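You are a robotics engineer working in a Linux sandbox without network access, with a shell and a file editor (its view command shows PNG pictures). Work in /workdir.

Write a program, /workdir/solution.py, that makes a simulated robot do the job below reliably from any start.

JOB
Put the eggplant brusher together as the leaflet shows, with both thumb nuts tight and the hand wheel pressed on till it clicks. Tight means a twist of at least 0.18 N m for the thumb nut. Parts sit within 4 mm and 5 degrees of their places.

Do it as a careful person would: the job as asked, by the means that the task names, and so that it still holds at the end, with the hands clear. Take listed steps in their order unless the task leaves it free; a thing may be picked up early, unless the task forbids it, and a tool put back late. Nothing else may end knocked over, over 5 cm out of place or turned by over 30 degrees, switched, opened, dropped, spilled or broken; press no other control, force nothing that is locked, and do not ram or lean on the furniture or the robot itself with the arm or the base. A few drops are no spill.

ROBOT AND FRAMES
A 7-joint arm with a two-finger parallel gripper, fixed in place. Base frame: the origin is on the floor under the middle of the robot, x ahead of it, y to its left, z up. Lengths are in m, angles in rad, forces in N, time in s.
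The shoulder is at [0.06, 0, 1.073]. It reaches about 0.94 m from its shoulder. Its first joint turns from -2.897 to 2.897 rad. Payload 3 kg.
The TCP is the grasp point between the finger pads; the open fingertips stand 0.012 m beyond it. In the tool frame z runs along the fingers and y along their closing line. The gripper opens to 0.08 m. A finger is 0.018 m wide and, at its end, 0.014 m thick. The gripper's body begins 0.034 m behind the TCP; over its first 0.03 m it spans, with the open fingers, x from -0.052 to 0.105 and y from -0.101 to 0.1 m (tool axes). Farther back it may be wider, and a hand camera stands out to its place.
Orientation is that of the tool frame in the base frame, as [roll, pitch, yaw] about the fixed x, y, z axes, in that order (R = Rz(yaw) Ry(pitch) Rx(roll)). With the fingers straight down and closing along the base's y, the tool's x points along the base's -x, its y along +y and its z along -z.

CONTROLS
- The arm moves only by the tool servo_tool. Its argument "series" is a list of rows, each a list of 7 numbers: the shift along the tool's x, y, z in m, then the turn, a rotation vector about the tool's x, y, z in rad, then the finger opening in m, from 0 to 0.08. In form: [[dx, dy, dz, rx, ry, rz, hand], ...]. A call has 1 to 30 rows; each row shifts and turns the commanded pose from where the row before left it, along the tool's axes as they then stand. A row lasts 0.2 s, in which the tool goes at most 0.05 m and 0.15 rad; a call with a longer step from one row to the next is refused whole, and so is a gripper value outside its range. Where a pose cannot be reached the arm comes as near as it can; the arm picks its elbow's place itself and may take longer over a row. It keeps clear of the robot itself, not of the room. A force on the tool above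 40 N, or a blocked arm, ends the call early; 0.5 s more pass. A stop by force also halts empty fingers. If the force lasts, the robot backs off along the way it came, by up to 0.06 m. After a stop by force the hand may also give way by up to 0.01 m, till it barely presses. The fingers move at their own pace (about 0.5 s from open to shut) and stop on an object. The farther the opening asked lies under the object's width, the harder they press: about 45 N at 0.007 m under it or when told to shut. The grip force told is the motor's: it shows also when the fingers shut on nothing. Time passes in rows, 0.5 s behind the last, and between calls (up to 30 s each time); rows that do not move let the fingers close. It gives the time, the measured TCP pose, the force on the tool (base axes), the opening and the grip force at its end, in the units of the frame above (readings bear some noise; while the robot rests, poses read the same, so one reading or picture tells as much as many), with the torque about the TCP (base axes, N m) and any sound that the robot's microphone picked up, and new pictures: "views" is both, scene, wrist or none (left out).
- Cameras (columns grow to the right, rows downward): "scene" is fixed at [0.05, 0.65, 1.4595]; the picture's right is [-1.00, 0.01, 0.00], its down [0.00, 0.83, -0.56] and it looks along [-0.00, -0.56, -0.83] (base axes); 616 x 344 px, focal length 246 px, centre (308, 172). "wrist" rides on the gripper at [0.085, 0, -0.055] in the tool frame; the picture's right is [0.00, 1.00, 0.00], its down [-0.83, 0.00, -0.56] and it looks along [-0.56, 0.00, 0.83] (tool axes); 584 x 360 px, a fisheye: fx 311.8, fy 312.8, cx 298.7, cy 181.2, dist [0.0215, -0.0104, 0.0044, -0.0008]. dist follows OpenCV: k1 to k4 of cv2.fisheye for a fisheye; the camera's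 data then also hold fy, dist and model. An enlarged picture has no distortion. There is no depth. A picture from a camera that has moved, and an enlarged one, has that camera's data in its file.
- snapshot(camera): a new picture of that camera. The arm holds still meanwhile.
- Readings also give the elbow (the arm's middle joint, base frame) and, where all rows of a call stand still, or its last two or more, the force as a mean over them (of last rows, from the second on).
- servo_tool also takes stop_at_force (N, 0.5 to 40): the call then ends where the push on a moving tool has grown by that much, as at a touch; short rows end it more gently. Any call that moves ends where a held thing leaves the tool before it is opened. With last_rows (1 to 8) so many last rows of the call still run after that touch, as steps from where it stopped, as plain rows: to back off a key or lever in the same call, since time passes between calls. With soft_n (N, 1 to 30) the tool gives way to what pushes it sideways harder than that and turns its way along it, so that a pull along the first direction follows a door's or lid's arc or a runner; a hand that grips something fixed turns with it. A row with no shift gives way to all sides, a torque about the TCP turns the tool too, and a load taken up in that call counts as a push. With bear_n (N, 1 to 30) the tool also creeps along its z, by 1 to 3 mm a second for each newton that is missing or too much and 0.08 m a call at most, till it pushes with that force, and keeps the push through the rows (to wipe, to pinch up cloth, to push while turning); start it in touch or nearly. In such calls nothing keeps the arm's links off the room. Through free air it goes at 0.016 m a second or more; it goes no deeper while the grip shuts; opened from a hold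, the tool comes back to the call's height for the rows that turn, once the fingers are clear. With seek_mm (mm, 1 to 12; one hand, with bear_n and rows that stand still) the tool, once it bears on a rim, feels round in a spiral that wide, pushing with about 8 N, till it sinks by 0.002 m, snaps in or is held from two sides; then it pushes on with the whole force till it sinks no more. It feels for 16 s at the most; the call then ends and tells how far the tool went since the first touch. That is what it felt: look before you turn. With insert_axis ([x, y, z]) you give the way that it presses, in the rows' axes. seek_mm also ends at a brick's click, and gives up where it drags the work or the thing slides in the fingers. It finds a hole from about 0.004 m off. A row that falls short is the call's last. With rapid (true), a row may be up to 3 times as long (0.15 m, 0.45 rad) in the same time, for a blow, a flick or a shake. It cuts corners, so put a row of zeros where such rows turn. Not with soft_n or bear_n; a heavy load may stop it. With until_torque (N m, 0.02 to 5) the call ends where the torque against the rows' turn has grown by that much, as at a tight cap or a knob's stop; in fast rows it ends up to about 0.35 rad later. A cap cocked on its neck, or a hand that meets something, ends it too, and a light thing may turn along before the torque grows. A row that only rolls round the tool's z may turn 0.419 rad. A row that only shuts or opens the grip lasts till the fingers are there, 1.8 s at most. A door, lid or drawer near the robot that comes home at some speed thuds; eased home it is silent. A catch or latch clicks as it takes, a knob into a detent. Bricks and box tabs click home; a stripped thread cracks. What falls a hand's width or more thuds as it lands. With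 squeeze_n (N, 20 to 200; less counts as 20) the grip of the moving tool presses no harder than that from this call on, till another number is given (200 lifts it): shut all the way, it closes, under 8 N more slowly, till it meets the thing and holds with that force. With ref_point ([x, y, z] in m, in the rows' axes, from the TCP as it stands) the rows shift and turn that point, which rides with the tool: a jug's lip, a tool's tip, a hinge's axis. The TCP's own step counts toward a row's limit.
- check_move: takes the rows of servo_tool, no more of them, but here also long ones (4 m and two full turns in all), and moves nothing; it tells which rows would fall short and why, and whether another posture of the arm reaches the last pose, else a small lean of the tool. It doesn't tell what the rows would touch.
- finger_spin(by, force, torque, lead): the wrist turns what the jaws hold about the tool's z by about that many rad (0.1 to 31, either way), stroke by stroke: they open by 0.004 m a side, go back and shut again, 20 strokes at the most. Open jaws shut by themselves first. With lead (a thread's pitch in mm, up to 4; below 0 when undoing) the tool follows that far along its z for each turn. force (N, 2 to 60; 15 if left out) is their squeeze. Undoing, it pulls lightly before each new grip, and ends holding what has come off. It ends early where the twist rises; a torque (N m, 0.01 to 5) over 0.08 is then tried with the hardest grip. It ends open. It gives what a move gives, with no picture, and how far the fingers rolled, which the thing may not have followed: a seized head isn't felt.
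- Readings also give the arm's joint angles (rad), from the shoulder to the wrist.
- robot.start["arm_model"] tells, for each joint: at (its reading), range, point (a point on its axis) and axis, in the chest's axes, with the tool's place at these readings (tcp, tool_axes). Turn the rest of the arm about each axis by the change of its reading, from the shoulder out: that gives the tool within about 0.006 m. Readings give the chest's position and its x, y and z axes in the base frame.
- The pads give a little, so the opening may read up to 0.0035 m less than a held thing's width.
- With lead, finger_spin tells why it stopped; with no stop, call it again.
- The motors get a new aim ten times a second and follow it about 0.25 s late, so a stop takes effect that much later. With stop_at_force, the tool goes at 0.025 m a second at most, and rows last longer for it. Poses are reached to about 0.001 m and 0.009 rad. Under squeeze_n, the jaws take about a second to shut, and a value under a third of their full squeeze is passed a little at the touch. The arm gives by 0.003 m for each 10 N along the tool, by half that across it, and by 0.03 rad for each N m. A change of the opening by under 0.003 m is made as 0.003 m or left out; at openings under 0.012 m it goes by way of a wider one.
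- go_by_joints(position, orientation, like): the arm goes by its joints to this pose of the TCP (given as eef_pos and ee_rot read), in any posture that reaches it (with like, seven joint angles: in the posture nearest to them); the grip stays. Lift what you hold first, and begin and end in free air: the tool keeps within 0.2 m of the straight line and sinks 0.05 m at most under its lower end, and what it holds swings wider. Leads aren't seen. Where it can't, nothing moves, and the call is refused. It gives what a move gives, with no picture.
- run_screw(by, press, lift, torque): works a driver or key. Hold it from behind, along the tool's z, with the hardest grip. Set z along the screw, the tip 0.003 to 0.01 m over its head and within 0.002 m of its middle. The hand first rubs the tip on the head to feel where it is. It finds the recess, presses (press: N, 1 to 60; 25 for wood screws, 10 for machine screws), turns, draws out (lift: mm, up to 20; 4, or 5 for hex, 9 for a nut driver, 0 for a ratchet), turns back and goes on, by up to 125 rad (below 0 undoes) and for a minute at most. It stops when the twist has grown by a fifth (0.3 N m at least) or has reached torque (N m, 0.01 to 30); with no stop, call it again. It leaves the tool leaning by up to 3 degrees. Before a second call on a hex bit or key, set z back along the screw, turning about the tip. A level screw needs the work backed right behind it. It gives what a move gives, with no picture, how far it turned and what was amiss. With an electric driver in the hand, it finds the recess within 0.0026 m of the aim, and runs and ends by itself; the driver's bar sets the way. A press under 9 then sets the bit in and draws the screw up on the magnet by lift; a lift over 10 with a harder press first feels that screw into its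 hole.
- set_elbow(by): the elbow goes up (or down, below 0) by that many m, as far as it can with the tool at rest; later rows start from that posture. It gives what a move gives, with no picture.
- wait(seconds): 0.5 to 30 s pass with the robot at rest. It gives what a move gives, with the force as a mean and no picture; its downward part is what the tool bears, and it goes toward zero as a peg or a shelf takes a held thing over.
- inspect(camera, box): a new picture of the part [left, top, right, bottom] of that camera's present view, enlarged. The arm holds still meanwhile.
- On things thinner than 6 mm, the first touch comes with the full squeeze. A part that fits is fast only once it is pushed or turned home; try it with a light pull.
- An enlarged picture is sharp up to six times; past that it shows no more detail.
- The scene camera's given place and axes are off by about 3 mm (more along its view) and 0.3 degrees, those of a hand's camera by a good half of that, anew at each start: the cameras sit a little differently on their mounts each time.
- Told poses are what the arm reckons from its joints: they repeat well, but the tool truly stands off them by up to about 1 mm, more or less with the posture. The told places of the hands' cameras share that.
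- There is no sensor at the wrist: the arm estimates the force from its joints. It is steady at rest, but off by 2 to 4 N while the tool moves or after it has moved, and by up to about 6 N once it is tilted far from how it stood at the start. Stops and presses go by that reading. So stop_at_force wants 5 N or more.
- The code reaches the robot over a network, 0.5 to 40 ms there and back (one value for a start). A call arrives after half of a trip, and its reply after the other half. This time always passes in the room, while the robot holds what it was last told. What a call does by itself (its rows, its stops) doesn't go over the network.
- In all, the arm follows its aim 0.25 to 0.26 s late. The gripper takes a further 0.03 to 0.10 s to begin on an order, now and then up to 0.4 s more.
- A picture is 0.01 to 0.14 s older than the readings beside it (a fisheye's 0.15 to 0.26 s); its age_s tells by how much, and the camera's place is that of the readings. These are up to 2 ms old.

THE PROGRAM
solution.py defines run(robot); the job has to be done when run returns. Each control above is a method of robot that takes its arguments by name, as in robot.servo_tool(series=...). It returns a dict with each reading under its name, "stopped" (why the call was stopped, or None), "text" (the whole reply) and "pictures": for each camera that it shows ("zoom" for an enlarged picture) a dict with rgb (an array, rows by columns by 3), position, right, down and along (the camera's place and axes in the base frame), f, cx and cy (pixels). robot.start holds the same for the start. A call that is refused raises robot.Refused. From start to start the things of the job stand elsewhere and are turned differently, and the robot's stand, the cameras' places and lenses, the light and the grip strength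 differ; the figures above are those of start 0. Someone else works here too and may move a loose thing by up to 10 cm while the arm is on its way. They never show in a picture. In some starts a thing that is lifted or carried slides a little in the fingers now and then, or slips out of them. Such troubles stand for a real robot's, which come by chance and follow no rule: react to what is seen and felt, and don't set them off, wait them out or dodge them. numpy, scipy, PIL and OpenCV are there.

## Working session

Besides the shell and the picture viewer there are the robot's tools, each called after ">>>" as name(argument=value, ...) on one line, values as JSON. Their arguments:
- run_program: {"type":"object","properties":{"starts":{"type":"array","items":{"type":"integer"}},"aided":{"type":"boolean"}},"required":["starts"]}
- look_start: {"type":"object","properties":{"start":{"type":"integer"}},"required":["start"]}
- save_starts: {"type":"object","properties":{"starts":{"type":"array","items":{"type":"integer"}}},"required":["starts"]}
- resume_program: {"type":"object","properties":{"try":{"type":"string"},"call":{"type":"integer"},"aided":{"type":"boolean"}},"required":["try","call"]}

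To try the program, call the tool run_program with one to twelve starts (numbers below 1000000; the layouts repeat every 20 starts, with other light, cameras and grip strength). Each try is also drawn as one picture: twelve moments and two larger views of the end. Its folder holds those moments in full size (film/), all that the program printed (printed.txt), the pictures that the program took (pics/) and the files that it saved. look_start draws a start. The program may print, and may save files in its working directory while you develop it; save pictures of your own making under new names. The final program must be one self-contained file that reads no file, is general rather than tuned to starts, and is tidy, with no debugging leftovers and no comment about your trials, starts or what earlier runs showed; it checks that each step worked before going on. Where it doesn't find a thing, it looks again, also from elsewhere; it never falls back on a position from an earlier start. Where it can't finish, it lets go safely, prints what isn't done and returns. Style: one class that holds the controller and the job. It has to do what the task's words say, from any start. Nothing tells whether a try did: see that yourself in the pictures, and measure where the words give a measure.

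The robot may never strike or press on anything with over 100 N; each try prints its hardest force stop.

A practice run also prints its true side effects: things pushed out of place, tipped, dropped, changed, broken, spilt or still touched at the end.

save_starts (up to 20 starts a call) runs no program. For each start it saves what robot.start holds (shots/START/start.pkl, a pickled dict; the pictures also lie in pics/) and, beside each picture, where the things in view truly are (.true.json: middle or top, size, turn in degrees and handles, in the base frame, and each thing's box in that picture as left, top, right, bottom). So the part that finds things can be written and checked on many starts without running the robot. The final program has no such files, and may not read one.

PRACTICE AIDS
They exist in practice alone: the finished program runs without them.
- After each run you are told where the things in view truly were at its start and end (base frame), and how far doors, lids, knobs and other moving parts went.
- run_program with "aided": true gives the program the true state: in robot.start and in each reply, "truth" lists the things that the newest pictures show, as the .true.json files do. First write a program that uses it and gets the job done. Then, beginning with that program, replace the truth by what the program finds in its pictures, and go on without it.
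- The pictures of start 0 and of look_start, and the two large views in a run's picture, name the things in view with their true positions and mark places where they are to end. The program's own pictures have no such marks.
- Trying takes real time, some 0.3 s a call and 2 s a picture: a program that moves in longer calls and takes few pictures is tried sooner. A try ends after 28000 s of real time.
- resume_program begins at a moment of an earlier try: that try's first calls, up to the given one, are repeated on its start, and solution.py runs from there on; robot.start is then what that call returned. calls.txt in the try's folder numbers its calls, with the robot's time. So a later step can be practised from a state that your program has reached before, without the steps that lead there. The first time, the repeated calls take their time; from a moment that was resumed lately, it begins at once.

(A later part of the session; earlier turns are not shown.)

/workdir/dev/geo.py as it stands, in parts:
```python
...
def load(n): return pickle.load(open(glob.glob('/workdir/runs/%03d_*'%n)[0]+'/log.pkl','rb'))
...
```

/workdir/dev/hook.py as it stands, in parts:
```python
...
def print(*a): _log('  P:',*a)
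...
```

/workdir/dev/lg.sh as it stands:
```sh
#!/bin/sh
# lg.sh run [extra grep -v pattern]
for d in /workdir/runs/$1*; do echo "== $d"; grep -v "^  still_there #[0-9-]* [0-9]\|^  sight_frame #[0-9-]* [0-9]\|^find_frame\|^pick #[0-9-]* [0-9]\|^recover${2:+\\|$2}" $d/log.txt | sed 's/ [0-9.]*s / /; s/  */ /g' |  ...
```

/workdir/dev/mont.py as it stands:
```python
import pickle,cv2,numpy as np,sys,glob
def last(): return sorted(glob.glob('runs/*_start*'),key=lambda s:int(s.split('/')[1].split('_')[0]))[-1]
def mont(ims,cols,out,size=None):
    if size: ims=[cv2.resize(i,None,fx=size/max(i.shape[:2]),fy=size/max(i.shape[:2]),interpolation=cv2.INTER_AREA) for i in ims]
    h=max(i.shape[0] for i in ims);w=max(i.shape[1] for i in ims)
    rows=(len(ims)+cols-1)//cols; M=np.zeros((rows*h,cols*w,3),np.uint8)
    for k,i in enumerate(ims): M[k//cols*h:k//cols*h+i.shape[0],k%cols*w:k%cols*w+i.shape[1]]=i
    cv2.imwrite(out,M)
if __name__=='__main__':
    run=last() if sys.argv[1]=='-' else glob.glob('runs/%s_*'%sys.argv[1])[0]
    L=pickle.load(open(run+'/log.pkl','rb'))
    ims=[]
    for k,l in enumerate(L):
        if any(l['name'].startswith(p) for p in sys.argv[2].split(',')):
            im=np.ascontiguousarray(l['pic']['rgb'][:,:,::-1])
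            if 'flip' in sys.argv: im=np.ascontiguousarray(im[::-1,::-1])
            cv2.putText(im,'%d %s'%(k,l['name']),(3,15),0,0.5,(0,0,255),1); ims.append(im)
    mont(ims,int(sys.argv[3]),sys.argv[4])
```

>>> run_program(starts=[221,222,223,224,225,226], aided=true)

```text
start 221: the program ran to its end; ended at 672 s after 318 calls; force stops 0; side effects: br nut0 is still touched; picture: runs/025_start221/film.png
truly, at the start (base frame, m): brusher frame middle [0.695, 0.426, 0.791], turned -53.0 degrees; dirt pan middle [0.835, 0.281, 0.751], turned 63.0 degrees; drive brush middle [0.504, 0.562, 0.769], turned -62.0 degrees; short brush middle [0.522, 0.495, 0.769], turned -62.0 degrees; bearing keeper middle [0.527, 0.335, 0.758], turned 144.0 degrees; bearing keeper middle [0.432, 0.401, 0.75], turned -135.0 degrees; splash guard middle [0.678, 0.234, 0.79], turned -42.0 degrees; thumb nut middle [0.529, 0.191, 0.748], turned 116.0 degrees; thumb nut middle [0.618, 0.225, 0.756], turned 143.0 degrees; hand wheel middle [0.736, 0.137, 0.775], turned -132.0 degrees; seed packet middle [0.326, 0.544, 0.749], turned -41.0 degrees; roller rest middle [0.506, 0.525, 0.747], turned -62.0 degrees; brown mailer right inner wall middle [0.282, 0.623, 0.741], turned to -0.0 degrees (shut 90.0, open 0.0); seed packet middle [0.418, 0.636, 0.749], turned -48.0 degrees; brown mailer right wall top middle [0.259, 0.646, 0.741], turned to -0.0 degrees (shut 90.0, open 0.0); brown mailer right front ear middle [0.171, 0.624, 0.741], turned to -0.0 degrees (shut 90.0, open 0.0)
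truly, at the end (base frame, m): brusher frame middle [0.694, 0.426, 0.791], turned -53.0 degrees; dirt pan middle [0.695, 0.426, 0.761], turned -53.0 degrees; drive brush middle [0.68, 0.395, 0.801], turned -143.0 degrees; short brush middle [0.718, 0.443, 0.801], turned 37.0 degrees; bearing keeper middle [0.643, 0.496, 0.817], turned 127.0 degrees; bearing keeper middle [0.747, 0.356, 0.817], turned 126.0 degrees; splash guard middle [0.678, 0.234, 0.79], turned -42.0 degrees; thumb nut middle [0.746, 0.356, 0.835], turned -96.0 degrees; thumb nut middle [0.618, 0.225, 0.756], turned 143.0 degrees; hand wheel middle [0.736, 0.137, 0.775], turned -132.0 degrees; fittings board middle [0.641, 0.226, 0.752], turned -42.0 degrees; brusher leaflet middle [0.856, 0.583, 0.873], turned -50.0 degrees; roller rest middle [0.506, 0.525, 0.747], turned -62.0 degrees; seed packet middle [0.418, 0.636, 0.749], turned -48.0 degrees
truly, parts that move: brown mailer right inner wall turns from 90 (shut) to 0 (open) degrees: -0 at the start, -0 to -0 on the way, 0 at the end; brown mailer right wall top turns from 90 (shut) to 0 (open) degrees: -0 at the start, -0 to 0.1 on the way, 0.1 at the end; brown mailer right front ear turns from 90 (shut) to 0 (open) degrees: -0 at the start, -0 to -0 on the way, -0 at the end; brown mailer right back ear turns from 90 (shut) to 0 (open) degrees: 0 at the start, 0 to 0 on the way, -0 at the end; brown mailer right outer wall turns from 90 (shut) to 0 (open) degrees: -0 at the start, -0 to -0 on the way, -0 at the end; brown mailer back wall turns from 90 (shut) to 0 (open) degrees: -0 at the start, -0 to -0 on the way, 0 at the end; brown mailer right lid wing turns from 90 (shut) to 0 (open) degrees: 0 at the start, 0 to 0 on the way,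 -0 at the end
e 850, in rise
    self.move(above)
    ~~~~~~~~~^^^^^^^
  File "solution.py", line 823, in move
    raise Setback("the hand fell short of its aim")
<run_path>.Setback: the hand fell short of its aim

start 222: the program ran to its end; ended at 1200 s after 595 calls; force stops 0; side effects: none; picture: runs/025_start222/film.png
truly, at the start (base frame, m): brusher frame middle [0.538, 0.329, 0.791], turned -42.0 degrees; dirt pan middle [0.682, 0.2, 0.751], turned 22.0 degrees; drive brush middle [0.335, 0.477, 0.769], turned -45.0 degrees; short brush middle [0.372, 0.418, 0.769], turned -45.0 degrees; bearing keeper middle [0.258, 0.328, 0.75], turned -133.0 degrees; bearing keeper middle [0.464, 0.247, 0.75], turned -130.0 degrees; splash guard middle [0.499, 0.16, 0.79], turned -45.0 degrees; thumb nut middle [0.355, 0.151, 0.748], turned 43.0 degrees; thumb nut middle [0.585, 0.006, 0.748], turned 81.0 degrees; hand wheel middle [0.551, 0.059, 0.775], turned -135.0 degrees; fittings board middle [0.462, 0.153, 0.752], turned -45.0 degrees
truly, at the end (base frame, m): brusher frame middle [0.537, 0.329, 0.791], turned -42.0 degrees; dirt pan middle [0.538, 0.329, 0.761], turned 138.0 degrees; drive brush middle [0.528, 0.298, 0.801], turned -132.0 degrees; short brush middle [0.557, 0.35, 0.801], turned 48.0 degrees; bearing keeper middle [0.602, 0.27, 0.817], turned -42.0 degrees; bearing keeper middle [0.472, 0.387, 0.817], turned -42.0 degrees; splash guard middle [0.577, 0.373, 0.812], turned -42.0 degrees; thumb nut middle [0.601, 0.27, 0.835], turned -118.0 degrees; thumb nut middle [0.473, 0.387, 0.835], turned -62.0 degrees; hand wheel middle [0.603, 0.229, 0.801], turned -132.0 degrees; fittings board middle [0.462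, 0.153, 0.752], turned -45.0 degrees; brusher leaflet middle [0.654, 0.581, 0.873], turned -38.0 degrees; roller rest middle [0.348, 0.442, 0.747], turned -45.0 degrees
truly, parts that move: brown mailer right inner wall turns from 90 (shut) to 0 (open) degrees: -0 at the start, -0 to -0 on the way, -0 at the end; brown mailer right wall top turns from 90 (shut) to 0 (open) degrees: -0 at the start, -0 to -0 on the way, -0 at the end; brown mailer right outer wall turns from 90 (shut) to 0 (open) degrees: -0 at the start, -0 to -0 on the way, -0 at the end; brown mailer right front ear turns from 90 (shut) to 0 (open) degrees: -0 at the start, -0 to -0 on the way, -0 at the end; brown mailer right back ear turns from 90 (shut) to 0 (open) degrees: 0 at the start, 0 to 0 on the way, 0 at the end; brown mailer right lid wing turns from 90 (shut) to 0 (open) degrees: 0 at the start, 0 to 0 on the way, 0 at the end

start 223: the program ran to its end; ended at 1418 s after 912 calls; force stops 0; side effects: none; picture: runs/025_start223/film.png
truly, at the start (base frame, m): brusher frame middle [0.619, 0.47, 0.791], turned -138.0 degrees; dirt pan middle [0.733, 0.365, 0.751], turned -132.0 degrees; drive brush middle [0.402, 0.678, 0.769], turned -33.0 degrees; short brush middle [0.45, 0.628, 0.769], turned -33.0 degrees; bearing keeper middle [0.392, 0.426, 0.758], turned -20.0 degrees; bearing keeper middle [0.331, 0.531, 0.75], turned 30.0 degrees; splash guard middle [0.533, 0.338, 0.79], turned -49.0 degrees; thumb nut middle [0.562, 0.568, 0.748], turned -136.0 degrees; thumb nut middle [0.51, 0.249, 0.756], turned -177.0 degrees; hand wheel middle [0.578, 0.234, 0.775], turned -139.0 degrees; seed packet middle [0.22, 0.65, 0.749], turned -41.0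 degrees; fittings board middle [0.495, 0.334, 0.752], turned -49.0 degrees; roller rest middle [0.421, 0.647, 0.747], turned -33.0 degrees; seed packet middle [0.312, 0.742, 0.749], turned -48.0 degrees; brown mailer right inner wall middle [0.176, 0.729, 0.741], turned to -0.0 degrees (shut 90.0, open 0.0)
truly, at the end (base frame, m): brusher frame middle [0.619, 0.47, 0.791], turned -138.0 degrees; dirt pan middle [0.62, 0.47, 0.761], turned 42.0 degrees; drive brush middle [0.588, 0.482, 0.801], turned 132.0 degrees; short brush middle [0.638, 0.448, 0.801], turned 132.0 degrees; bearing keeper middle [0.317, 0.589, 0.749], turned -179.0 degrees; bearing keeper middle [0.554, 0.412, 0.817], turned 42.0 degrees; splash guard middle [0.533, 0.338, 0.79], turned -49.0 degrees; thumb nut middle [0.562, 0.568, 0.748], turned -136.0 degrees; thumb nut middle [0.51, 0.249, 0.756], turned -177.0 degrees; hand wheel middle [0.578, 0.234, 0.775], turned -139.0 degrees; seed packet middle [0.22, 0.65, 0.749], turned -41.0 degrees; roller rest middle [0.421, 0.647, 0.747], turned -33.0 degrees; seed packet middle [0.312, 0.742, 0.749], turned -48.0 degrees; brown mailer right inner wall middle [0.176, 0.729, 0.741], turned to -0.0 degrees (shut 90.0, open 0.0); brown mailer right wall top middle [0.153, 0.752, 0.741], turned to -0.0 degrees (shut 90.0, open 0.0); brown mailer right outer wall middle [0.129, 0.776, 0.741], turned to -0.0 degrees (shut 90.0, open 0.0)
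truly, parts that move: brown mailer right inner wall turns from 90 (shut) to 0 (open) degrees: -0 at the start, -0 to -0 on the way, -0 at the end; brown mailer right wall top turns from 90 (shut) to 0 (open) degrees: -0 at the start, -0 to -0 on the way, -0 at the end; brown mailer right back ear turns from 90 (shut) to 0 (open) degrees: 0 at the start, 0 to 0 on the way, 0 at the end; brown mailer right outer wall turns from 90 (shut) to 0 (open) degrees: -0 at the start, -0 to -0 on the way, -0 at the end; brown mailer right front ear turns from 90 (shut) to 0 (open) degrees: -0 at the start, -0 to -0 on the way, -0 at the end

start 224: the program ran to its end; ended at 1479 s after 782 calls; force stops 0; side effects: none; picture: runs/025_start224/film.png
truly, at the start (base frame, m): brusher frame middle [0.619, 0.496, 0.791], turned -54.0 degrees; dirt pan middle [0.742, 0.324, 0.751], turned -42.0 degrees; drive brush middle [0.444, 0.636, 0.769], turned -41.0 degrees; short brush middle [0.485, 0.58, 0.769], turned -41.0 degrees; bearing keeper middle [0.453, 0.354, 0.758], turned 122.0 degrees; bearing keeper middle [0.493, 0.275, 0.758], turned 18.0 degrees; splash guard middle [0.551, 0.286, 0.79], turned -46.0 degrees; thumb nut middle [0.335, 0.483, 0.748], turned -141.0 degrees; hand wheel middle [0.601, 0.184, 0.775], turned -136.0 degrees; seed packet middle [0.255, 0.614, 0.749], turned -41.0 degrees; brown mailer right front ear middle [0.1, 0.695, 0.741], turned to -0.0 degrees (shut 90.0, open 0.0)
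truly, at the end (base frame, m): brusher frame middle [0.619, 0.496, 0.791], turned -54.0 degrees; dirt pan middle [0.618, 0.495, 0.761], turned -54.0 degrees; drive brush middle [0.605, 0.465, 0.801], turned -144.0 degrees; short brush middle [0.643, 0.513, 0.801], turned -144.0 degrees; bearing keeper middle [0.453, 0.355, 0.758], turned 122.0 degrees; bearing keeper middle [0.564, 0.228, 0.757], turned 34.0 degrees; splash guard middle [0.551, 0.287, 0.79], turned -46.0 degrees; thumb nut middle [0.335, 0.483, 0.748], turned -141.0 degrees; thumb nut middle [0.693, 0.242, 0.748], turned -36.0 degrees; hand wheel middle [0.601, 0.185, 0.775], turned -136.0 degrees; fittings board middle [0.514, 0.281, 0.752], turned -46.0 degrees; roller rest middle [0.459, 0.603, 0.747], turned -41.0 degrees
truly, parts that move: brown mailer right front ear turns from 90 (shut) to 0 (open) degrees: -0 at the start, -0 to -0 on the way, -0 at the end; brown mailer left front ear turns from 90 (shut) to 0 (open) degrees: -0 at the start, -0 to -0 on the way, -0 at the end; brown mailer front wall turns from 90 (shut) to 0 (open) degrees: 0 at the start, 0 to 0 on the way, 0 at the end; brown mailer left inner wall turns from 90 (shut) to 0 (open) degrees: -0 at the start, -0 to -0 on the way, -0 at the end; brown mailer left wall top turns from 90 (shut) to 0 (open) degrees: -0 at the start, -0 to -0 on the way, -0 at the end; brown mailer left outer wall turns from 90 (shut) to 0 (open) degrees: -0 at the start, -0 to -0 on the way, -0 at the end; light switch rocker turns from -7 (shut) to 7 (open) degrees: 7 at the start, 7 to 7 on the way, 7 at the end; second light switch rocker turns from -7 (shut) to 7 (open) degrees: 7 at the start, 7 to 7 on the way, 7 at the end

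start 225: the program ran to its end; ended at 1310 s after 811 calls; force stops 0; side effects: none; picture: runs/025_start225/film.png
truly, at the start (base frame, m): brusher frame middle [0.639, 0.369, 0.791], turned -50.0 degrees; dirt pan middle [0.78, 0.231, 0.751], turned 148.0 degrees; drive brush middle [0.451, 0.511, 0.769], turned -38.0 degrees; short brush middle [0.495, 0.456, 0.769], turned -38.0 degrees; bearing keeper middle [0.385, 0.33, 0.75], turned -88.0 degrees; bearing keeper middle [0.533, 0.332, 0.749], turned -117.0 degrees; splash guard middle [0.605, 0.195, 0.79], turned -45.0 degrees; thumb nut middle [0.566, 0.085, 0.748], turned -140.0 degrees; thumb nut middle [0.703, 0.052, 0.748], turned 55.0 degrees; hand wheel middle [0.657, 0.094, 0.775], turned -135.0 degrees; fittings board middle [0.568, 0.189, 0.752], turned -45.0 degrees
truly, at the end (base frame, m): brusher frame middle [0.639, 0.369, 0.791], turned -50.0 degrees; dirt pan middle [0.639, 0.369, 0.761], turned 130.0 degrees; drive brush middle [0.627, 0.338, 0.801], turned -140.0 degrees; short brush middle [0.662, 0.388, 0.801], turned -140.0 degrees; bearing keeper middle [0.695, 0.303, 0.817], turned 130.0 degrees; bearing keeper middle [0.35, 0.453, 0.749], turned -123.0 degrees; splash guard middle [0.605, 0.195, 0.79], turned -45.0 degrees; thumb nut middle [0.566, 0.085, 0.748], turned -140.0 degrees; hand wheel middle [0.657, 0.094, 0.775], turned -135.0 degrees; seed packet middle [0.291, 0.508, 0.749], turned -41.0 degrees; roller rest middle [0.452, 0.494, 0.747], turned -51.0 degrees; seed packet middle [0.383, 0.6, 0.749], turned -48.0 degrees; brown mailer right inner wall middle [0.247, 0.588, 0.741], turned to -0.0 degrees (shut 90.0, open 0.0); brown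 mailer right wall top middle [0.223, 0.611, 0.741], turned to -0.0 degrees (shut 90.0, open 0.0); brown mailer right outer wall middle [0.199, 0.635, 0.741], turned to -0.0 degrees (shut 90.0, open 0.0); brown mailer right front ear middle [0.135, 0.589, 0.741], turned to -0.0 degrees (shut 90.0, open 0.0)
truly, parts that move: light switch rocker turns from -7 (shut) to 7 (open) degrees: 7 at the start, 7 to 7 on the way, 7 at the end; brown mailer right inner wall turns from 90 (shut) to 0 (open) degrees: -0 at the start, -0 to -0 on the way, -0 at the end; brown mailer right wall top turns from 90 (shut) to 0 (open) degrees: -0 at the start, -0 to -0 on the way, -0 at the end; brown mailer right outer wall turns from 90 (shut) to 0 (open) degrees: -0 at the start, -0 to -0 on the way, -0 at the end; brown mailer right front ear turns from 90 (shut) to 0 (open) degrees: -0 at the start, -0 to -0 on the way, -0 at the end

start 226: the program ran to its end; ended at 921 s after 385 calls; force stops 0; side effects: none; picture: runs/025_start226/film.png
truly, at the start (base frame, m): brusher frame middle [0.435, -0.549, 0.791], turned -134.0 degrees; dirt pan middle [0.278, -0.684, 0.751], turned -49.0 degrees; drive brush middle [0.536, -0.355, 0.769], turned -136.0 degrees; short brush middle [0.476, -0.391, 0.769], turned -136.0 degrees; bearing keeper middle [0.228, -0.386, 0.758], turned 141.0 degrees; bearing keeper middle [0.536, -0.27, 0.75], turned -135.0 degrees; splash guard middle [0.205, -0.486, 0.79], turned -135.0 degrees; thumb nut middle [0.406, -0.252, 0.748], turned 129.0 degrees; thumb nut middle [0.22, -0.554, 0.748], turned 31.0 degrees; hand wheel middle [0.105, -0.538, 0.775], turned 135.0 degrees; seed packet middle [0.544, -0.185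, 0.749], turned -131.0 degrees; brown mailer right inner wall middle [0.623, -0.141, 0.741], turned to -0.0 degrees (shut 90.0, open 0.0); brown mailer right wall top middle [0.646, -0.117, 0.741], turned to -0.0 degrees (shut 90.0, open 0.0); brown mailer right front ear middle [0.624, -0.029, 0.741], turned to -0.0 degrees (shut 90.0, open 0.0); brown mailer right outer wall middle [0.67, -0.093, 0.741], turned to -0.0 degrees (shut 90.0, open 0.0); seed packet middle [0.636, -0.276, 0.749], turned -138.0 degrees
truly, at the end (base frame, m): brusher frame middle [0.434, -0.548, 0.791], turned -134.0 degrees; dirt pan middle [0.434, -0.547, 0.761], turned -134.0 degrees; drive brush middle [0.402, -0.538, 0.801], turned 136.0 degrees; short brush middle [0.455, -0.568, 0.801], turned 136.0 degrees; bearing keeper middle [0.494, -0.486, 0.817], turned 46.0 degrees; bearing keeper middle [0.374, -0.611, 0.817], turned 46.0 degrees; splash guard middle [0.205, -0.486, 0.79], turned -135.0 degrees; thumb nut middle [0.374, -0.61, 0.835], turned 98.0 degrees; thumb nut middle [0.495, -0.485, 0.835], turned 24.0 degrees; hand wheel middle [0.105, -0.538, 0.775], turned 135.0 degrees; brusher leaflet middle [0.572, -0.696, 0.873], turned -132.0 degrees; roller rest middle [0.501, -0.367, 0.747], turned -136.0 degrees; fittings board middle [0.199, -0.449, 0.752], turned -135.0 degrees; seed packet middle [0.636, -0.276, 0.749], turned -138.0 degrees; seed packet middle [0.544, -0.185, 0.749], turned -131.0 degrees
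truly, parts that move: brown mailer right inner wall turns from 90 (shut) to 0 (open) degrees: -0 at the start, -0 to -0 on the way, -0 at the end; brown mailer right wall top turns from 90 (shut) to 0 (open) degrees: -0 at the start, -0 to -0 on the way, -0 at the end; brown mailer right front ear turns from 90 (shut) to 0 (open) degrees: -0 at the start, -0 to -0 on the way, -0 at the end; brown mailer right outer wall turns from 90 (shut) to 0 (open) degrees: -0 at the start, -0 to -0 on the way, -0 at the end; light switch rocker turns from -7 (shut) to 7 (open) degrees: 7 at the start, 7 to 7 on the way, 7 at the end; second light switch rocker turns from -7 (shut) to 7 (open) degrees: 7 at the start, 7 to 7 on the way, 7 at the end; brown mailer right back ear turns from 90 (shut) to 0 (open) degrees: 0 at the start, 0 to 0 on the way, 0 at the end; brown mailer right lid wing turns from 90 (shut) to 0 (open) degrees: 0 at the start, 0 to 0 on the way, 0 at the end
                                               ~~~~~~~~~^~~~~
ValueError: matmul: Input operand 0 does not have enough dimensions (has 0, gufunc core with signature (n?,k),(k,m?)->(n?,m?) requires 1)
```

```bash
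cd /workdir && dev/lg.sh 025_start221 check_hold 220 | tail -45; dev/lg.sh 025_start226 check_hold 220 | tail -32
```

```text
plan_seat #269-269 nut none
locate #269-276 nut tilt 0.0 z -0.3 err [ 0.4 -0.6 -0.4] d61
plan_seat #276-276 nut cost 3 lean 0/0 at [ 0. 0. 16.] margin 12.0/8.0
 #301 servo_tool STOP stopped in row 3: it sank and bears again, or is held from two sides; the commanded pose is now the measured one
 #301 servo_tool: the tool went since the first touch: [-0.0038, -0.0017, -0.009]
insert #299-302 short 4.2 force [1.4, -0.7, 0.5]
 #303 finger_spin: fingers rolled: 20.769 / strokes: 7
 #304 finger_spin: fingers rolled: 15.708 / strokes: 6
 #305 finger_spin: fingers rolled: 6.318 / strokes: 8
 #306 finger_spin STOP the arm has no room for the strokes
 #306 finger_spin: fingers rolled: 0.035 / strokes: 5
 #307 servo_tool: out of reach, approached as far as the arm can: row 1 (row 1: joint 7 at its end (1 is at the shoulder); short by 0.004 m and 0.0 rad)
tighten #302-307 SETBACK the hand fell short of its aim
 P: the hand fell short of its aim
 #308 servo_tool: out of reach, approached as far as the arm can: row 1 (row 1: joint 7 at its end (1 is at the shoulder); short by 0.005 m and 0.0 rad)
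 #309 servo_tool: out of reach, approached as far as the arm can: row 1 (row 1: joint 7 at its end (1 is at the shoulder); short by 0.032 m and 0.0 rad)
 P: the hand fell short of its aim
 #310 servo_tool: out of reach, approached as far as the arm can: row 1 (row 1: joint 7 at its end (1 is at the shoulder); short by 0.005 m and 0.0 rad)
 #311 servo_tool: out of reach, approached as far as the arm can: row 1 (row 1: joint 7 at its end (1 is at the shoulder); short by 0.032 m and 0.0 rad)
 P: the hand fell short of its aim
 #312 servo_tool: out of reach, approached as far as the arm can: row 1 (row 1: joint 7 at its end (1 is at the shoulder); short by 0.005 m and 0.0 rad)
 #313 servo_tool: out of reach, approached as far as the arm can: row 1 (row 1: joint 7 at its end (1 is at the shoulder); short by 0.032 m and 0.0 rad)
 P: the hand fell short of its aim
 #314 servo_tool: out of reach, approached as far as the arm can: row 1 (row 1: joint 7 at its end (1 is at the shoulder); short by 0.005 m and 0.0 rad)
 #315 servo_tool: out of reach, approached as far as the arm can: row 1 (row 1: joint 7 at its end (1 is at the shoulder); short by 0.032 m and 0.0 rad)
 P: the hand fell short of its aim
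 #316 servo_tool: out of reach, approached as far as the arm can: row 1 (row 1: joint 7 at its end (1 is at the shoulder); short by 0.004 m and 0.0 rad)
 #317 servo_tool: out of reach, approached as far as the arm can: row 1 (row 1: joint 7 at its end (1 is at the shoulder); short by 0.032 m and 0.0 rad)
 P: the hand fell short of its aim
 #318 servo_tool: out of reach, approached as far as the arm can: row 1 (row 1: joint 7 at its end (1 is at the shoulder); short by 0.029 m and 0.0 rad)
Traceback (most recent call last):
 File "solution.py", line 1690, in run
 try: a.assemble()
 ~~~~~~~~~~^^
 File "solution.py", line 1550, in assemble
 self.rise()
 ~~~~~~~~~^^
 File "solution.py", line 850, in rise
 self.move(above)
 ~~~~~~~~~^^^^^^^
 File "solution.py", line 823, in move
 raise Setback("the hand fell short of its aim")
<run_path>.Setback: the hand fell short of its aim

calls 318 cpu 41
 ~~~^^^^^^^^^^^^^
 File "solution.py", line 1443, in confirm
 raise Setback("the frame is not where it was")
<run_path>.Setback: the frame is not where it was

During handling of the above exception, another exception occurred:

Traceback (most recent call last):
 File "solution.py", line 1690, in run
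 try: a.assemble()
 ~~~~~~~~~~^^
 File "solution.py", line 1547, in assemble
 if not self.persist(self.fit_part, seat):
 ~~~~~~~~~~~~^^^^^^^^^^^^^^^^^^^^^
 File "solution.py", line 1538, in persist
 step(*arguments)
 ~~~~^^^^^^^^^^^^
 File "solution.py", line 1677, in _fp
 if not any(t.seat is seat for t in s.things): return _oldfp(s,seat)
 ~~~~~~^^^^^^^^
 File "solution.py", line 1512, in fit_part
 self.confirm(thing, seat, home)
 ~~~~~~~~~~~~^^^^^^^^^^^^^^^^^^^
 File "solution.py", line 1620, in new
 if after and name in('locate','survey','confirm','still_there'): after(self,None,b,*a)
 ~~~~~^^^^^^^^^^^^^^^^
 File "solution.py", line 1655, in _after_confirm
 _drawall(s,t,'confirm '+t.name); x='%s %s %s'%(seat.name,_fmt(inv(s.frame.T@home)@_FIT[0].T),_fs())
 ~~~~~~~~~^~~~~
ValueError: matmul: Input operand 0 does not have enough dimensions (has 0, gufunc core with signature (n?,k),(k,m?)->(n?,m?) requires 1)

calls 385 cpu 55
```

```bash
cd /workdir && dev/lg.sh 025_start221 check_hold 200 | head -42; dev/lg.sh 025_start226 check_hold 200 | grep -v '^ *File\|^ *[~^]' | tail -52 | head -38
```

```text
== /workdir/runs/025_start221
calibrate #3-22 bench 0.7400 mount [0.5 -2.5 -1.3 | -0.0 0.1 0.1] err [ 0.7 -0.4 -0. ]
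survey #22-32 fra:1 gua:2 boa:8 whe:5 dri:1 sho:1 pan:1 kee:1 kee:2 nut:1 nut:1 pac:1 pac:2 d3
--- dirt pan try 0 at #32
locate #32-39 pan tilt 0.0 z -2.3 err [ 0.1 -0.2 -2.3] d5
plan_seat #39-39 pan none
plan_aside #39-39 pan cost 35 lean 0/0 at [-70. -20. 19.] margin 12.0/8.0
set_down #52-61 
locate #61-68 pan tilt 0.0 z 1.4 err [ 0.3 0.2 -0.7] d11
plan_seat #68-68 pan cost 9 lean 0/0 at [ 0. -44. 20.] margin 12.0/8.0
insert #92-93 short 1.8 force [-0.1, -1.8, 1.1]
confirm #96-103 dirt pan [-0.0 -0.1 -0.5 | -0.1 -0.6 0.3] q0.90 f0.86 seen 1.98 d19
--- drive brush try 0 at #103
locate #103-110 drive brush tilt 0.0 z 28.7 err [ 0.3 -0.6 -0.4] d21
plan_seat #110-110 drive brush cost 2 lean 0/0 at [0. 0. 3.] margin 8.0/8.0
insert #133-134 short 0.9 force [0.6, -0.5, 0.9]
confirm #137-144 drive brush [0.1 -0.3 -0.2 | 0.0 0.1 0.0] q0.89 f0.87 seen 1.98 d29
--- short brush try 0 at #144
locate #144-151 short brush tilt 0.0 z 28.3 err [ 0.7 -0.1 -0.7] d31
plan_seat #151-151 short brush cost 14 lean 0/0 at [0. 0. 3.] margin 12.0/3.6
insert #174-175 short 0.8 force [-0.3, -0.9, 1.1]
confirm #178-185 short brush [-0.0 -0.4 0.8 | 0.0 0.1 0.0] q0.89 f0.85 seen 1.04 d39
--- right keeper try 0 at #185
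plan_seat #185-185 keeper cost 8 lean 1/0 at [ 0. 0. 20.] margin 12.0/8.0
plan_seat #185-185 keeper cost 27 lean 8/8 at [ 0. 6. 20.] margin 12.0/8.0
locate #185-192 keeper tilt 0.0 z -1.2 err [ 0.5 -0.4 -1.2] d41
plan_seat #192-192 keeper cost 7 lean 0/0 at [ 0. 0. 20.] margin 12.0/8.0
insert #215-216 short -0.2 force [-0.9, -0.7, 3.4]
confirm #219-226 right keeper [-0.2 0.2 -0.2 | 0.1 0.3 -0.2] q0.89 f0.73 seen 1.90 d49
--- left keeper try 0 at #226
locate #226-233 keeper tilt 0.0 z 7.1 err [ 0.7 -0.3 -0.9] d51
plan_seat #233-233 keeper cost 26 lean 15/15 at [ 0. 0. 20.] margin 12.0/8.0
 #258 servo_tool STOP stopped in row 3: it sank and bears again, or is held from two sides; the commanded pose is now the measured one
 #258 servo_tool: the tool went since the first touch: [-0.0006, -0.0001, -0.0246]
insert #256-259 short 1.3 force [0.7, 1.1, 1.6]
confirm #262-269 left keeper [0.0 -0.4 -0.1 | -0.0 0.6 0.1] q0.94 f0.61 seen 1.36 d59
--- right thumb nut try 0 at #269
plan_seat #269-269 nut cost 11 lean 6/0 at [ 0. 0. 16.] margin 12.0/8.0
plan_seat #269-269 nut none
locate #269-276 nut tilt 0.0 z -0.3 err [ 0.4 -0.6 -0.4] d61
plan_seat #276-276 nut cost 3 lean 0/0 at [ 0. 0. 16.] margin 12.0/8.0
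 #301 servo_tool STOP stopped in row 3: it sank and bears again, or is held from two sides; the commanded pose is now the measured one
--- right thumb nut try 0 at #278
plan_seat #278-278 nut none
plan_seat #278-278 nut cost 10 lean 3/0 at [ 0. 0. 19.] margin 12.0/8.0
locate #278-285 nut tilt 0.0 z -0.8 err [-0. -0. -0.6] d63
plan_seat #285-285 nut cost 7 lean 0/0 at [ 0. 0. 16.] margin 12.0/8.0
 remeasure #294-294 DENIED nut f-0.21 q0.49 seen 1.00
still_there #292-294 SETBACK the nut has been moved
pick #285-294 SETBACK the nut has been moved
 P: the nut has been moved
--- right thumb nut try 1 at #296
plan_seat #296-296 nut none
plan_seat #296-296 nut cost 7 lean 0/0 at [ 0. 0. 16.] margin 12.0/8.0
locate #296-303 nut tilt 0.0 z -1.1 err [ 0.2 -0.1 -0.9] d67
plan_seat #303-303 nut cost 8 lean 0/0 at [ 0. 0. 19.] margin 12.0/8.0
insert #326-327 short 5.9 force [-0.3, 0.4, 0.0]
 #328 finger_spin: fingers rolled: 16.057 / strokes: 6
 #329 finger_spin: fingers rolled: 15.708 / strokes: 6
 #330 finger_spin: fingers rolled: 10.891 / strokes: 6
 #331 finger_spin STOP the twist at the wrist rose to the torque asked for
 #331 finger_spin: fingers rolled: 0.681 / strokes: 2
tighten #327-332 
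confirm #332-340 right thumb nut [0.1 0.1 0.2 | 0.3 -0.9 -0.0] q0.86 f0.83 seen 1.64 d75
--- left thumb nut try 0 at #340
locate #340-347 nut tilt 0.0 z -1.1 err [-0.2 0.4 -0.9] d77
plan_seat #347-347 nut cost 13 lean 0/0 at [ 0. 0. 16.] margin 12.0/8.0
 #372 servo_tool STOP stopped in row 3: it sank and bears again, or is held from two sides; the commanded pose is now the measured one
 #372 servo_tool: the tool went since the first touch: [-0.0006, 0.0011, -0.0001]
insert #370-373 short 6.0 force [0.3, -2.0, 0.1]
 #374 finger_spin: fingers rolled: 21.118 / strokes: 7
 #375 finger_spin: fingers rolled: 15.882 / strokes: 6
 #376 finger_spin STOP the twist at the wrist rose to the torque asked for
 #376 finger_spin: fingers rolled: 0.96 / strokes: 2
tighten #373-377 
confirm #377-385 SETBACK the frame is not where it was
Traceback (most recent call last):
<run_path>.Setback: the frame is not where it was
```

```bash
cd /workdir && grep -n "finger_spin" -B3 -A3 runs/025_start221/calls.txt | cut -c1-250 | tail -30; python3 -c "
import pickle
d=pickle.load(open('shots/0/start.pkl','rb')); print(d['arm_model']['range']); print(d['text'])"
```

```text
300-300 437.4 s servo_tool
301-301 445.5 s servo_tool
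302-302 446.8 s servo_tool
303:303 510.8 s finger_spin
304:304 572.1 s finger_spin
305:305 635.2 s finger_spin
306:306 662.4 s finger_spin
307-307 663.7 s servo_tool
308-308 664.4 s servo_tool
309-309 665.1 s servo_tool
[[-2.86234, 2.86234], [-1.72788, 1.72788], [-2.86234, 2.86234], [0.10472, 3.03687], [-2.86234, 2.86234], [-0.57596, 3.12414], [-3.64774, 2.07694]]
clock: 0.0
eef_pos: [0.4601, 0.1958, 1.1003]
ee_rot: [-3.141, 0.0, -3.14]
force: [0.0, 0.0, 0.0]
ft_torque: [0.0, 0.0, 0.0]
finger_gap: 0.08
finger_force: 0.0
joint angles: [0.445, -0.33, 0.01, 2.347, 0.003, 1.124, 0.45]
elbow: [0.038, -0.0102, 1.399]
chest position: [-0.0001, -0.0001, 1.0732]
chest axes: [[1.0, 0.0, 0.0], [0.0, 1.0, 0.0], [0.0, 0.0, 1.0]]
```

```bash
cd /workdir && dev/lg.sh 025_start222 'check_hold\|^locate.*err \[ *-*0\.\|finger_spin: ' 170 | sed -n '12,200p' | grep -v "^confirm\|^insert" | head -60
```

```text
--- short brush try 0 at #114
plan_seat #121-121 short brush cost 35 lean 0/0 at [-45. 0. 3.] margin 12.0/3.6
--- right keeper try 0 at #155
plan_seat #155-155 keeper none
plan_seat #155-155 keeper cost 8 lean 1/0 at [ 0. 0. 20.] margin 12.0/8.0
locate #155-162 keeper tilt 0.0 z -3.1 err [-1.2 -1.1 -3.1] d35
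plan_seat #162-162 keeper cost 8 lean 0/0 at [ 0. 0. 20.] margin 12.0/8.0
 remeasure #171-171 DENIED keeper f0.20 q0.49 seen 1.00
still_there #169-171 SETBACK the keeper has been moved
pick #162-171 SETBACK the keeper has been moved
 P: the keeper has been moved
--- right keeper try 1 at #173
plan_seat #173-173 keeper none
plan_seat #173-173 keeper cost 8 lean 0/0 at [ 0. 0. 20.] margin 12.0/8.0
locate #173-180 keeper tilt 0.0 z -2.1 err [-1.4 -1.1 -2.1] d39
plan_seat #180-180 keeper cost 8 lean 0/0 at [ 0. 0. 20.] margin 12.0/8.0
 remeasure #189-189 DENIED keeper f0.17 q0.54 seen 1.00
still_there #187-189 SETBACK the keeper has been moved
pick #180-189 SETBACK the keeper has been moved
 P: the keeper has been moved
--- right keeper try 2 at #191
plan_seat #191-191 keeper none
plan_seat #191-191 keeper cost 8 lean 0/0 at [ 0. 0. 20.] margin 12.0/8.0
locate #191-198 keeper tilt 0.0 z -2.0 err [-1.1 -1.1 -2. ] d43
plan_seat #198-198 keeper cost 8 lean 0/0 at [ 0. 0. 20.] margin 12.0/8.0
 remeasure #207-207 DENIED keeper f0.15 q0.55 seen 1.00
still_there #205-207 SETBACK the keeper has been moved
pick #198-207 SETBACK the keeper has been moved
 P: the keeper has been moved
--- right keeper try 3 at #209
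plan_seat #209-209 keeper none
plan_seat #209-209 keeper cost 8 lean 0/0 at [ 0. 0. 20.] margin 12.0/8.0
locate #209-216 keeper tilt 0.0 z -2.1 err [-1.1 -1.3 -2.1] d47
plan_seat #216-216 keeper cost 8 lean 0/0 at [ 0. 0. 20.] margin 12.0/8.0
 remeasure #225-225 DENIED keeper f0.19 q0.55 seen 1.00
still_there #223-225 SETBACK the keeper has been moved
pick #216-225 SETBACK the keeper has been moved
 P: the keeper has been moved
--- right keeper try 4 at #227
plan_seat #227-227 keeper none
plan_seat #227-227 keeper cost 8 lean 0/0 at [ 0. 0. 20.] margin 12.0/8.0
locate #227-234 keeper tilt 0.0 z -2.2 err [-1.3 -0.8 -2.2] d51
plan_seat #234-234 keeper cost 8 lean 0/0 at [ 0. 0. 20.] margin 12.0/8.0
 remeasure #243-243 DENIED keeper f0.19 q0.54 seen 1.00
still_there #241-243 SETBACK the keeper has been moved
pick #234-243 SETBACK the keeper has been moved
 P: the keeper has been moved
--- right keeper try 5 at #245
plan_seat #245-245 keeper none
plan_seat #245-245 keeper cost 8 lean 0/0 at [ 0. 0. 20.] margin 12.0/8.0
locate #245-252 keeper tilt 0.0 z -1.7 err [-1.2 -1.1 -1.8] d55
plan_seat #252-252 keeper cost 8 lean 0/0 at [ 0. 0. 20.] margin 12.0/8.0
--- left keeper try 0 at #286
locate #286-293 keeper tilt 0.0 z -1.6 err [-1.9 -0.6 -1.6] d65
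plan_seat #293-293 keeper none
plan_aside #293-293 keeper none
plan_drag #293-293 way [-54. 45. 0.] lean 0
drag #293-303 
locate #303-310 keeper tilt 0.0 z -1.7 err [-1.5 -1.2 -1.7] d68
plan_seat #310-310 keeper none
```

```bash
cd /workdir && dev/lg.sh 025_start223 'check_hold\|^locate.*err \[ *-*0\.\|finger_spin: \| P: ' 170 | sed -n '12,200p' | grep -v "^confirm\|^insert" | head -90
```

```text
--- short brush try 0 at #124
plan_seat #131-131 short brush cost 15 lean 0/0 at [0. 0. 3.] margin 12.0/3.6
--- right keeper try 0 at #165
plan_seat #165-165 keeper cost 8 lean 1/0 at [ 0. 0. 20.] margin 12.0/8.0
plan_seat #165-165 keeper cost 68 lean 31/30 at [ 0. 6. 20.] margin 12.0/8.0
plan_seat #172-172 keeper cost 7 lean 0/0 at [ 0. 0. 20.] margin 12.0/8.0
--- left keeper try 0 at #206
plan_seat #213-213 keeper none
plan_aside #213-213 keeper cost 30 lean 0/0 at [ 0. 30. 20.] margin 12.0/8.0
set_down #226-234 
plan_seat #241-241 keeper none
plan_aside #241-241 keeper cost 0 lean 0/0 at [ 0. 0. 20.] margin 12.0/8.0
set_down #254-262 
plan_seat #269-269 keeper none
plan_aside #269-269 keeper cost 0 lean 0/0 at [ 0. 0. 20.] margin 12.0/8.0
set_down #282-290 
plan_seat #297-297 keeper none
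plan_aside #297-297 keeper cost 0 lean 0/0 at [ 0. 0. 20.] margin 12.0/8.0
set_down #310-318 
plan_seat #325-325 keeper none
plan_aside #325-325 keeper cost 0 lean 0/0 at [ 0. 0. 20.] margin 12.0/8.0
set_down #338-346 
plan_seat #353-353 keeper none
plan_aside #353-353 keeper cost 0 lean 0/0 at [ 0. 0. 20.] margin 12.0/8.0
set_down #366-374 
--- left keeper try 1 at #374
plan_seat #381-381 keeper none
plan_aside #381-381 keeper cost 0 lean 0/0 at [ 0. 0. 20.] margin 12.0/8.0
set_down #394-402 
plan_seat #409-409 keeper none
plan_aside #409-409 keeper cost 0 lean 0/0 at [ 0. 0. 20.] margin 12.0/8.0
set_down #422-430 
plan_seat #437-437 keeper none
plan_aside #437-437 keeper cost 0 lean 0/0 at [ 0. 0. 20.] margin 12.0/8.0
set_down #450-458 
plan_seat #465-465 keeper none
plan_aside #465-465 keeper cost 0 lean 0/0 at [ 0. 0. 20.] margin 12.0/8.0
set_down #478-486 
plan_seat #493-493 keeper none
plan_aside #493-493 keeper cost 0 lean 0/0 at [ 0. 0. 20.] margin 12.0/8.0
 remeasure #502-502 DENIED keeper f-1.00 q0.00 seen 1.00
still_there #500-502 SETBACK the keeper has been moved
pick #493-502 SETBACK the keeper has been moved
--- left keeper try 2 at #504
plan_seat #511-511 keeper none
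plan_aside #511-511 keeper none
plan_drag #511-511 way [15. 0. 0.] lean 0
drag #511-521 
plan_seat #528-528 keeper none
plan_aside #528-528 keeper none
plan_drag #528-528 way [-11. 10. 0.] lean 0
drag #528-538 
plan_seat #545-545 keeper none
plan_aside #545-545 keeper none
plan_drag #545-545 way [ -8. -13. 0.] lean 0
drag #545-555 
plan_seat #562-562 keeper none
plan_aside #562-562 keeper none
plan_drag #562-562 way [15. 0. 0.] lean 0
drag #562-572 
plan_seat #579-579 keeper none
plan_aside #579-579 keeper none
plan_drag #579-579 way [-15. 0. 0.] lean 0
drag #579-589 
plan_seat #596-596 keeper none
plan_aside #596-596 keeper none
plan_drag #596-596 way [15. 0. 0.] lean 0
drag #596-606 
--- left keeper try 3 at #606
plan_seat #613-613 keeper none
plan_aside #613-613 keeper none
plan_drag #613-613 way [15. 0. 0.] lean 0
drag #613-623 
plan_seat #630-630 keeper none
plan_aside #630-630 keeper none
plan_drag #630-630 way [-11. 10. 0.] lean 0
drag #630-640 
plan_seat #647-647 keeper none
plan_aside #647-647 keeper none
plan_drag #647-647 way [-11. -10. 0.] lean 0
drag #647-657 
plan_seat #664-664 keeper none
plan_aside #664-664 keeper none
plan_drag #664-664 way [15. 0. 0.] lean 0
drag #664-674 
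plan_seat #681-681 keeper none
plan_aside #681-681 keeper none
plan_drag #681-681 way [-14. -5. 0.] lean 0
drag #681-691 
plan_seat #698-698 keeper none
```

```bash
cd /workdir && cat dev/off.py dev/show.py; python3 dev/show.py 025_start222 34,35,36,37,64,65 3 400
```

```text
import pickle,glob,sys,os,time; sys.path.insert(0,'/workdir/dev')
exec(''.join(open('/workdir/dev/%s.py'%n).read() for n in('a_geometry','b_parts','c_vision','d_job')))
from mont import mont
def raw(run): return pickle.load(open(glob.glob('/workdir/runs/%s*'%run)[0]+'/views.pkl','rb'))
def view_of(d):
    t=d['told']; v=make_view(dict(rgb=d['rgb'],position=t[:3,3],right=t[:3,0],down=t[:3,1],along=t[:3,2],f=d['f'],cx=d['centre'][0]+.5,cy=d['centre'][1]+.5),d['gains'],inv(t)@d['T'],d['near']); v.d=d; return v
def views(run,lo=0,hi=1e9): return [view_of(d) for d in raw(run) if 'rgb' in d and lo<=d['n']<=hi]
def things(v,*but): return [Bag(name=n,kind=PARTS.get(n) or (LEAFLET if n=='leaflet' else ROLLER_REST),T=T,seat=None) for n,T in v.d['things'] if n not in but]
def fmt(T): return '[%s | %s]'%(' '.join('%.1f'%v for v in T[:3,3]*1000),' '.join('%.1f'%v for v in np.degrees(turn_vector(T[:3,:3]))))
def draw(view,items):
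    im=np.ascontiguousarray(view.rgb[:,:,::-1]).copy()
    for kind,T,col in items:
        for u in project(view,apply(T,kind.points[visible_edges(view,kind,T,[])])): cv2.circle(im,(int(u[0]*16),int(u[1]*16)),12,col,-1,cv2.LINE_AA,4)
    return im
def hsv(v): return cv2.cvtColor(cv2.GaussianBlur(v.rgb.astype(np.float32),(0,0),1.0)*v.d['gains'],cv2.COLOR_RGB2HSV)
import sys,glob,cv2; sys.path.insert(0,'/workdir/dev')
from mont import mont
# show.py run(e.g. 013_start19) first last cols size [tag]
d=glob.glob('/workdir/runs/%s*'%sys.argv[1])[0]; sel=sys.argv[2]
fs=sorted(glob.glob(d+'/d[0-9]*.jpg')); num=lambda f:int(f.split('/')[-1][1:4])
if sel[0].isdigit():
    want=[]
    for p in sel.split(','):
        a,*b=p.split('-'); want+=range(int(a),int((b or [a])[0])+1)
    fs=[f for f in fs if num(f) in want]
else: fs=[f for f in fs if sel in f]
mont([cv2.imread(f) for f in fs],int(sys.argv[3]),'/workdir/v/a.png',int(sys.argv[4])); print(len(fs))
6
```

View /workdir/v/a.png

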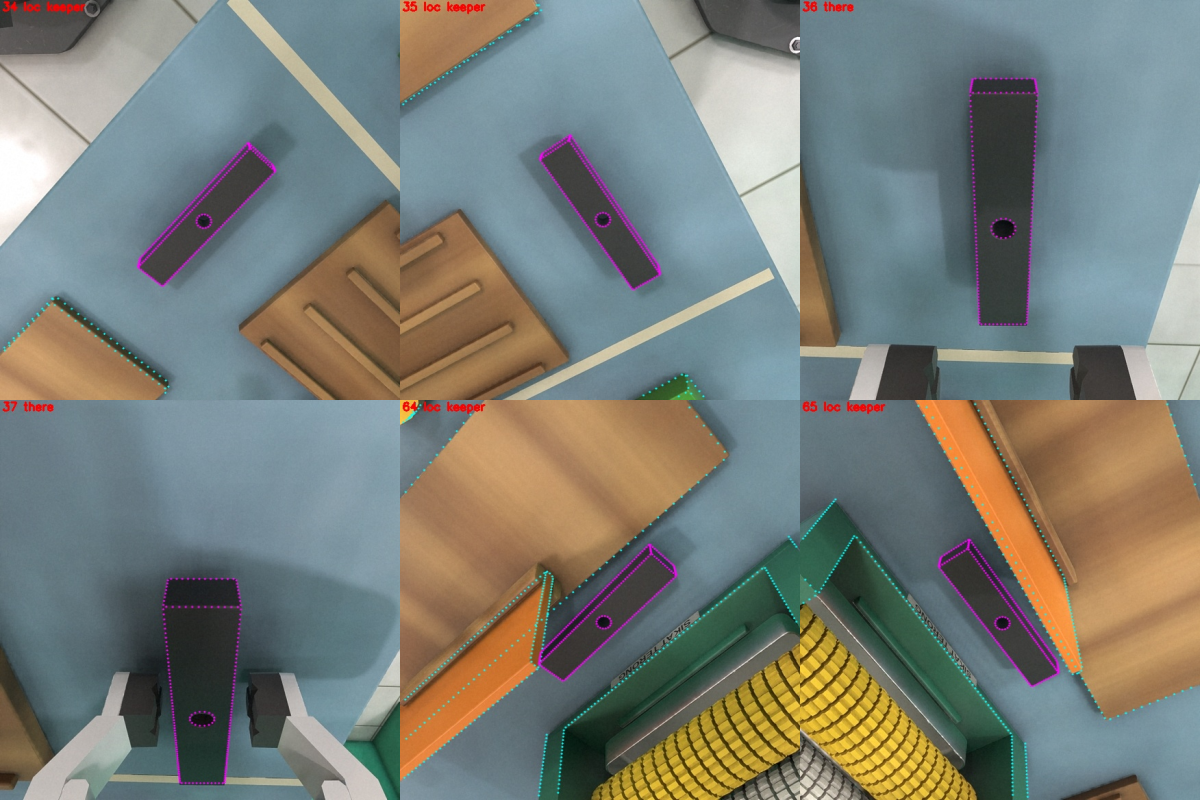

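```bash
cd /workdir && for r in runs/025*; do echo $r; grep -h "^calibrate" $r/log.txt | cut -c1-140; done; grep -h "still_there" runs/025*/log.txt | grep -o "q[0-9.]* f[-0-9.]*" | awk '{q=substr($1,2);f=substr($2,2); if(q<0.7||f<0.5) printf "%s/%s ",q,f; n++} END{print n}'; grep -H "DENIED" runs/025*/log.txt | grep -v "222.*keeper" | sed 's/runs.025_start//; s/.log.txt: *remeasure//; s/ [0-9.]*s / /' | cut -c1-80 | head -40
```

```text
runs/025_start221
calibrate #3-22 3.1s bench 0.7400 mount [0.5 -2.5 -1.3 | -0.0 0.1 0.1] err [ 0.7 -0.4 -0. ]
runs/025_start222
calibrate #3-22 3.1s bench 0.7400 mount [-0.4 -2.2 1.3 | 0.1 -0.2 -0.1] err [-2.  -0.9 -0. ]
runs/025_start223
calibrate #3-22 3.0s bench 0.7402 mount [1.7 0.6 -0.4 | 0.0 -0.0 -0.1] err [ 0.2 -0.3  0.2]
runs/025_start224
calibrate #3-18 SETBACK the frame is not where it was
calibrate #35-54 3.2s bench 0.7404 mount [-0.9 0.8 5.0 | -0.2 0.1 0.1] err [ 0.1 -0.2  0.4]
runs/025_start225
calibrate #6-25 3.1s bench 0.7397 mount [-0.2 -0.7 3.1 | 0.1 0.1 0.0] err [-1.2 -0.3 -0.3]
runs/025_start226
calibrate #9-28 3.3s bench 0.7402 mount [-0.0 -0.2 -0.9 | -0.0 -0.0 -0.0] err [-0.7  0.8  0.2]
0.94/0.48 0.58/0.34 0.69/0.78 0.66/0.76 0.68/0.86 0.60/0.19 0.65/0.55 0.64/0.73 0.32/0.84 0.69/0.73 0.71/0.41 0.60/0.80 0.66/0.14 0.66/0.14 0.65/0.14 0.68/0.12 0.66/0.19 0.72/0.49 0.66/0.17 0.63/0.13 0.66/0.14 0.64/0.21 0.68/0.12 0.66/0.21 0.68/0.21 0.00/0.00 0.93/0.47 0.20/-0.05 0.86/0.08 0.00/0.00 0.00/0.00 0.00/0.00 0.87/0.05 0.95/0.24 0.95/0.12 0.85/0.05 0.92/0.25 0.90/0.34 0.64/0.28 0.63/0.01 0.00/0.00 0.92/0.20 0.00/0.00 0.93/0.11 0.00/0.00 0.91/0.22 0.00/0.00 1.00/0.24 0.00/0.00 0.62/0.26 0.97/0.40 0.00/0.00 1.00/0.15 0.95/0.37 0.64/0.30 0.63/0.01 0.75/0.47 0.00/0.00 0.63/0.32 0.65/0.59 0.69/0.49 0.68/0.45 0.71/0.39 0.67/0.50 0.70/0.49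 0.65/0.47 0.65/0.73 0.56/0.23 0.69/0.80 0.69/0.74 0.66/0.81 195
222 #464-464 DENIED nut f-0.46 q0.53 seen 1.00
223 #80-80 DENIED nut f0.21 q0.27 seen 1.07
223 #502-502 DENIED keeper f-1.00 q0.00 seen 1.00
226 #294-294 DENIED nut f-0.21 q0.49 seen 1.00
```

```bash
cd /workdir && python3 dev/show.py 025_start223 47,48,55,56,63,64 3 400; grep -n "^locate #2[0-9][0-9]" runs/025_start223/log.txt | cut -c1-120
```

```text
6
57:locate #206-213 1.5s keeper tilt 0.0 z 6.4 err [ 0.1 -0.3 -1.4] d49
66:locate #234-241 1.4s keeper tilt 0.0 z -2.9 err [ 0.2 -0.8 -2.7] d55
75:locate #262-269 1.5s keeper tilt 0.0 z -1.9 err [ 0.6  0.2 -1.7] d61
84:locate #290-297 1.3s keeper tilt 0.0 z -3.4 err [ 0.2 -0.6 -3.2] d67
```

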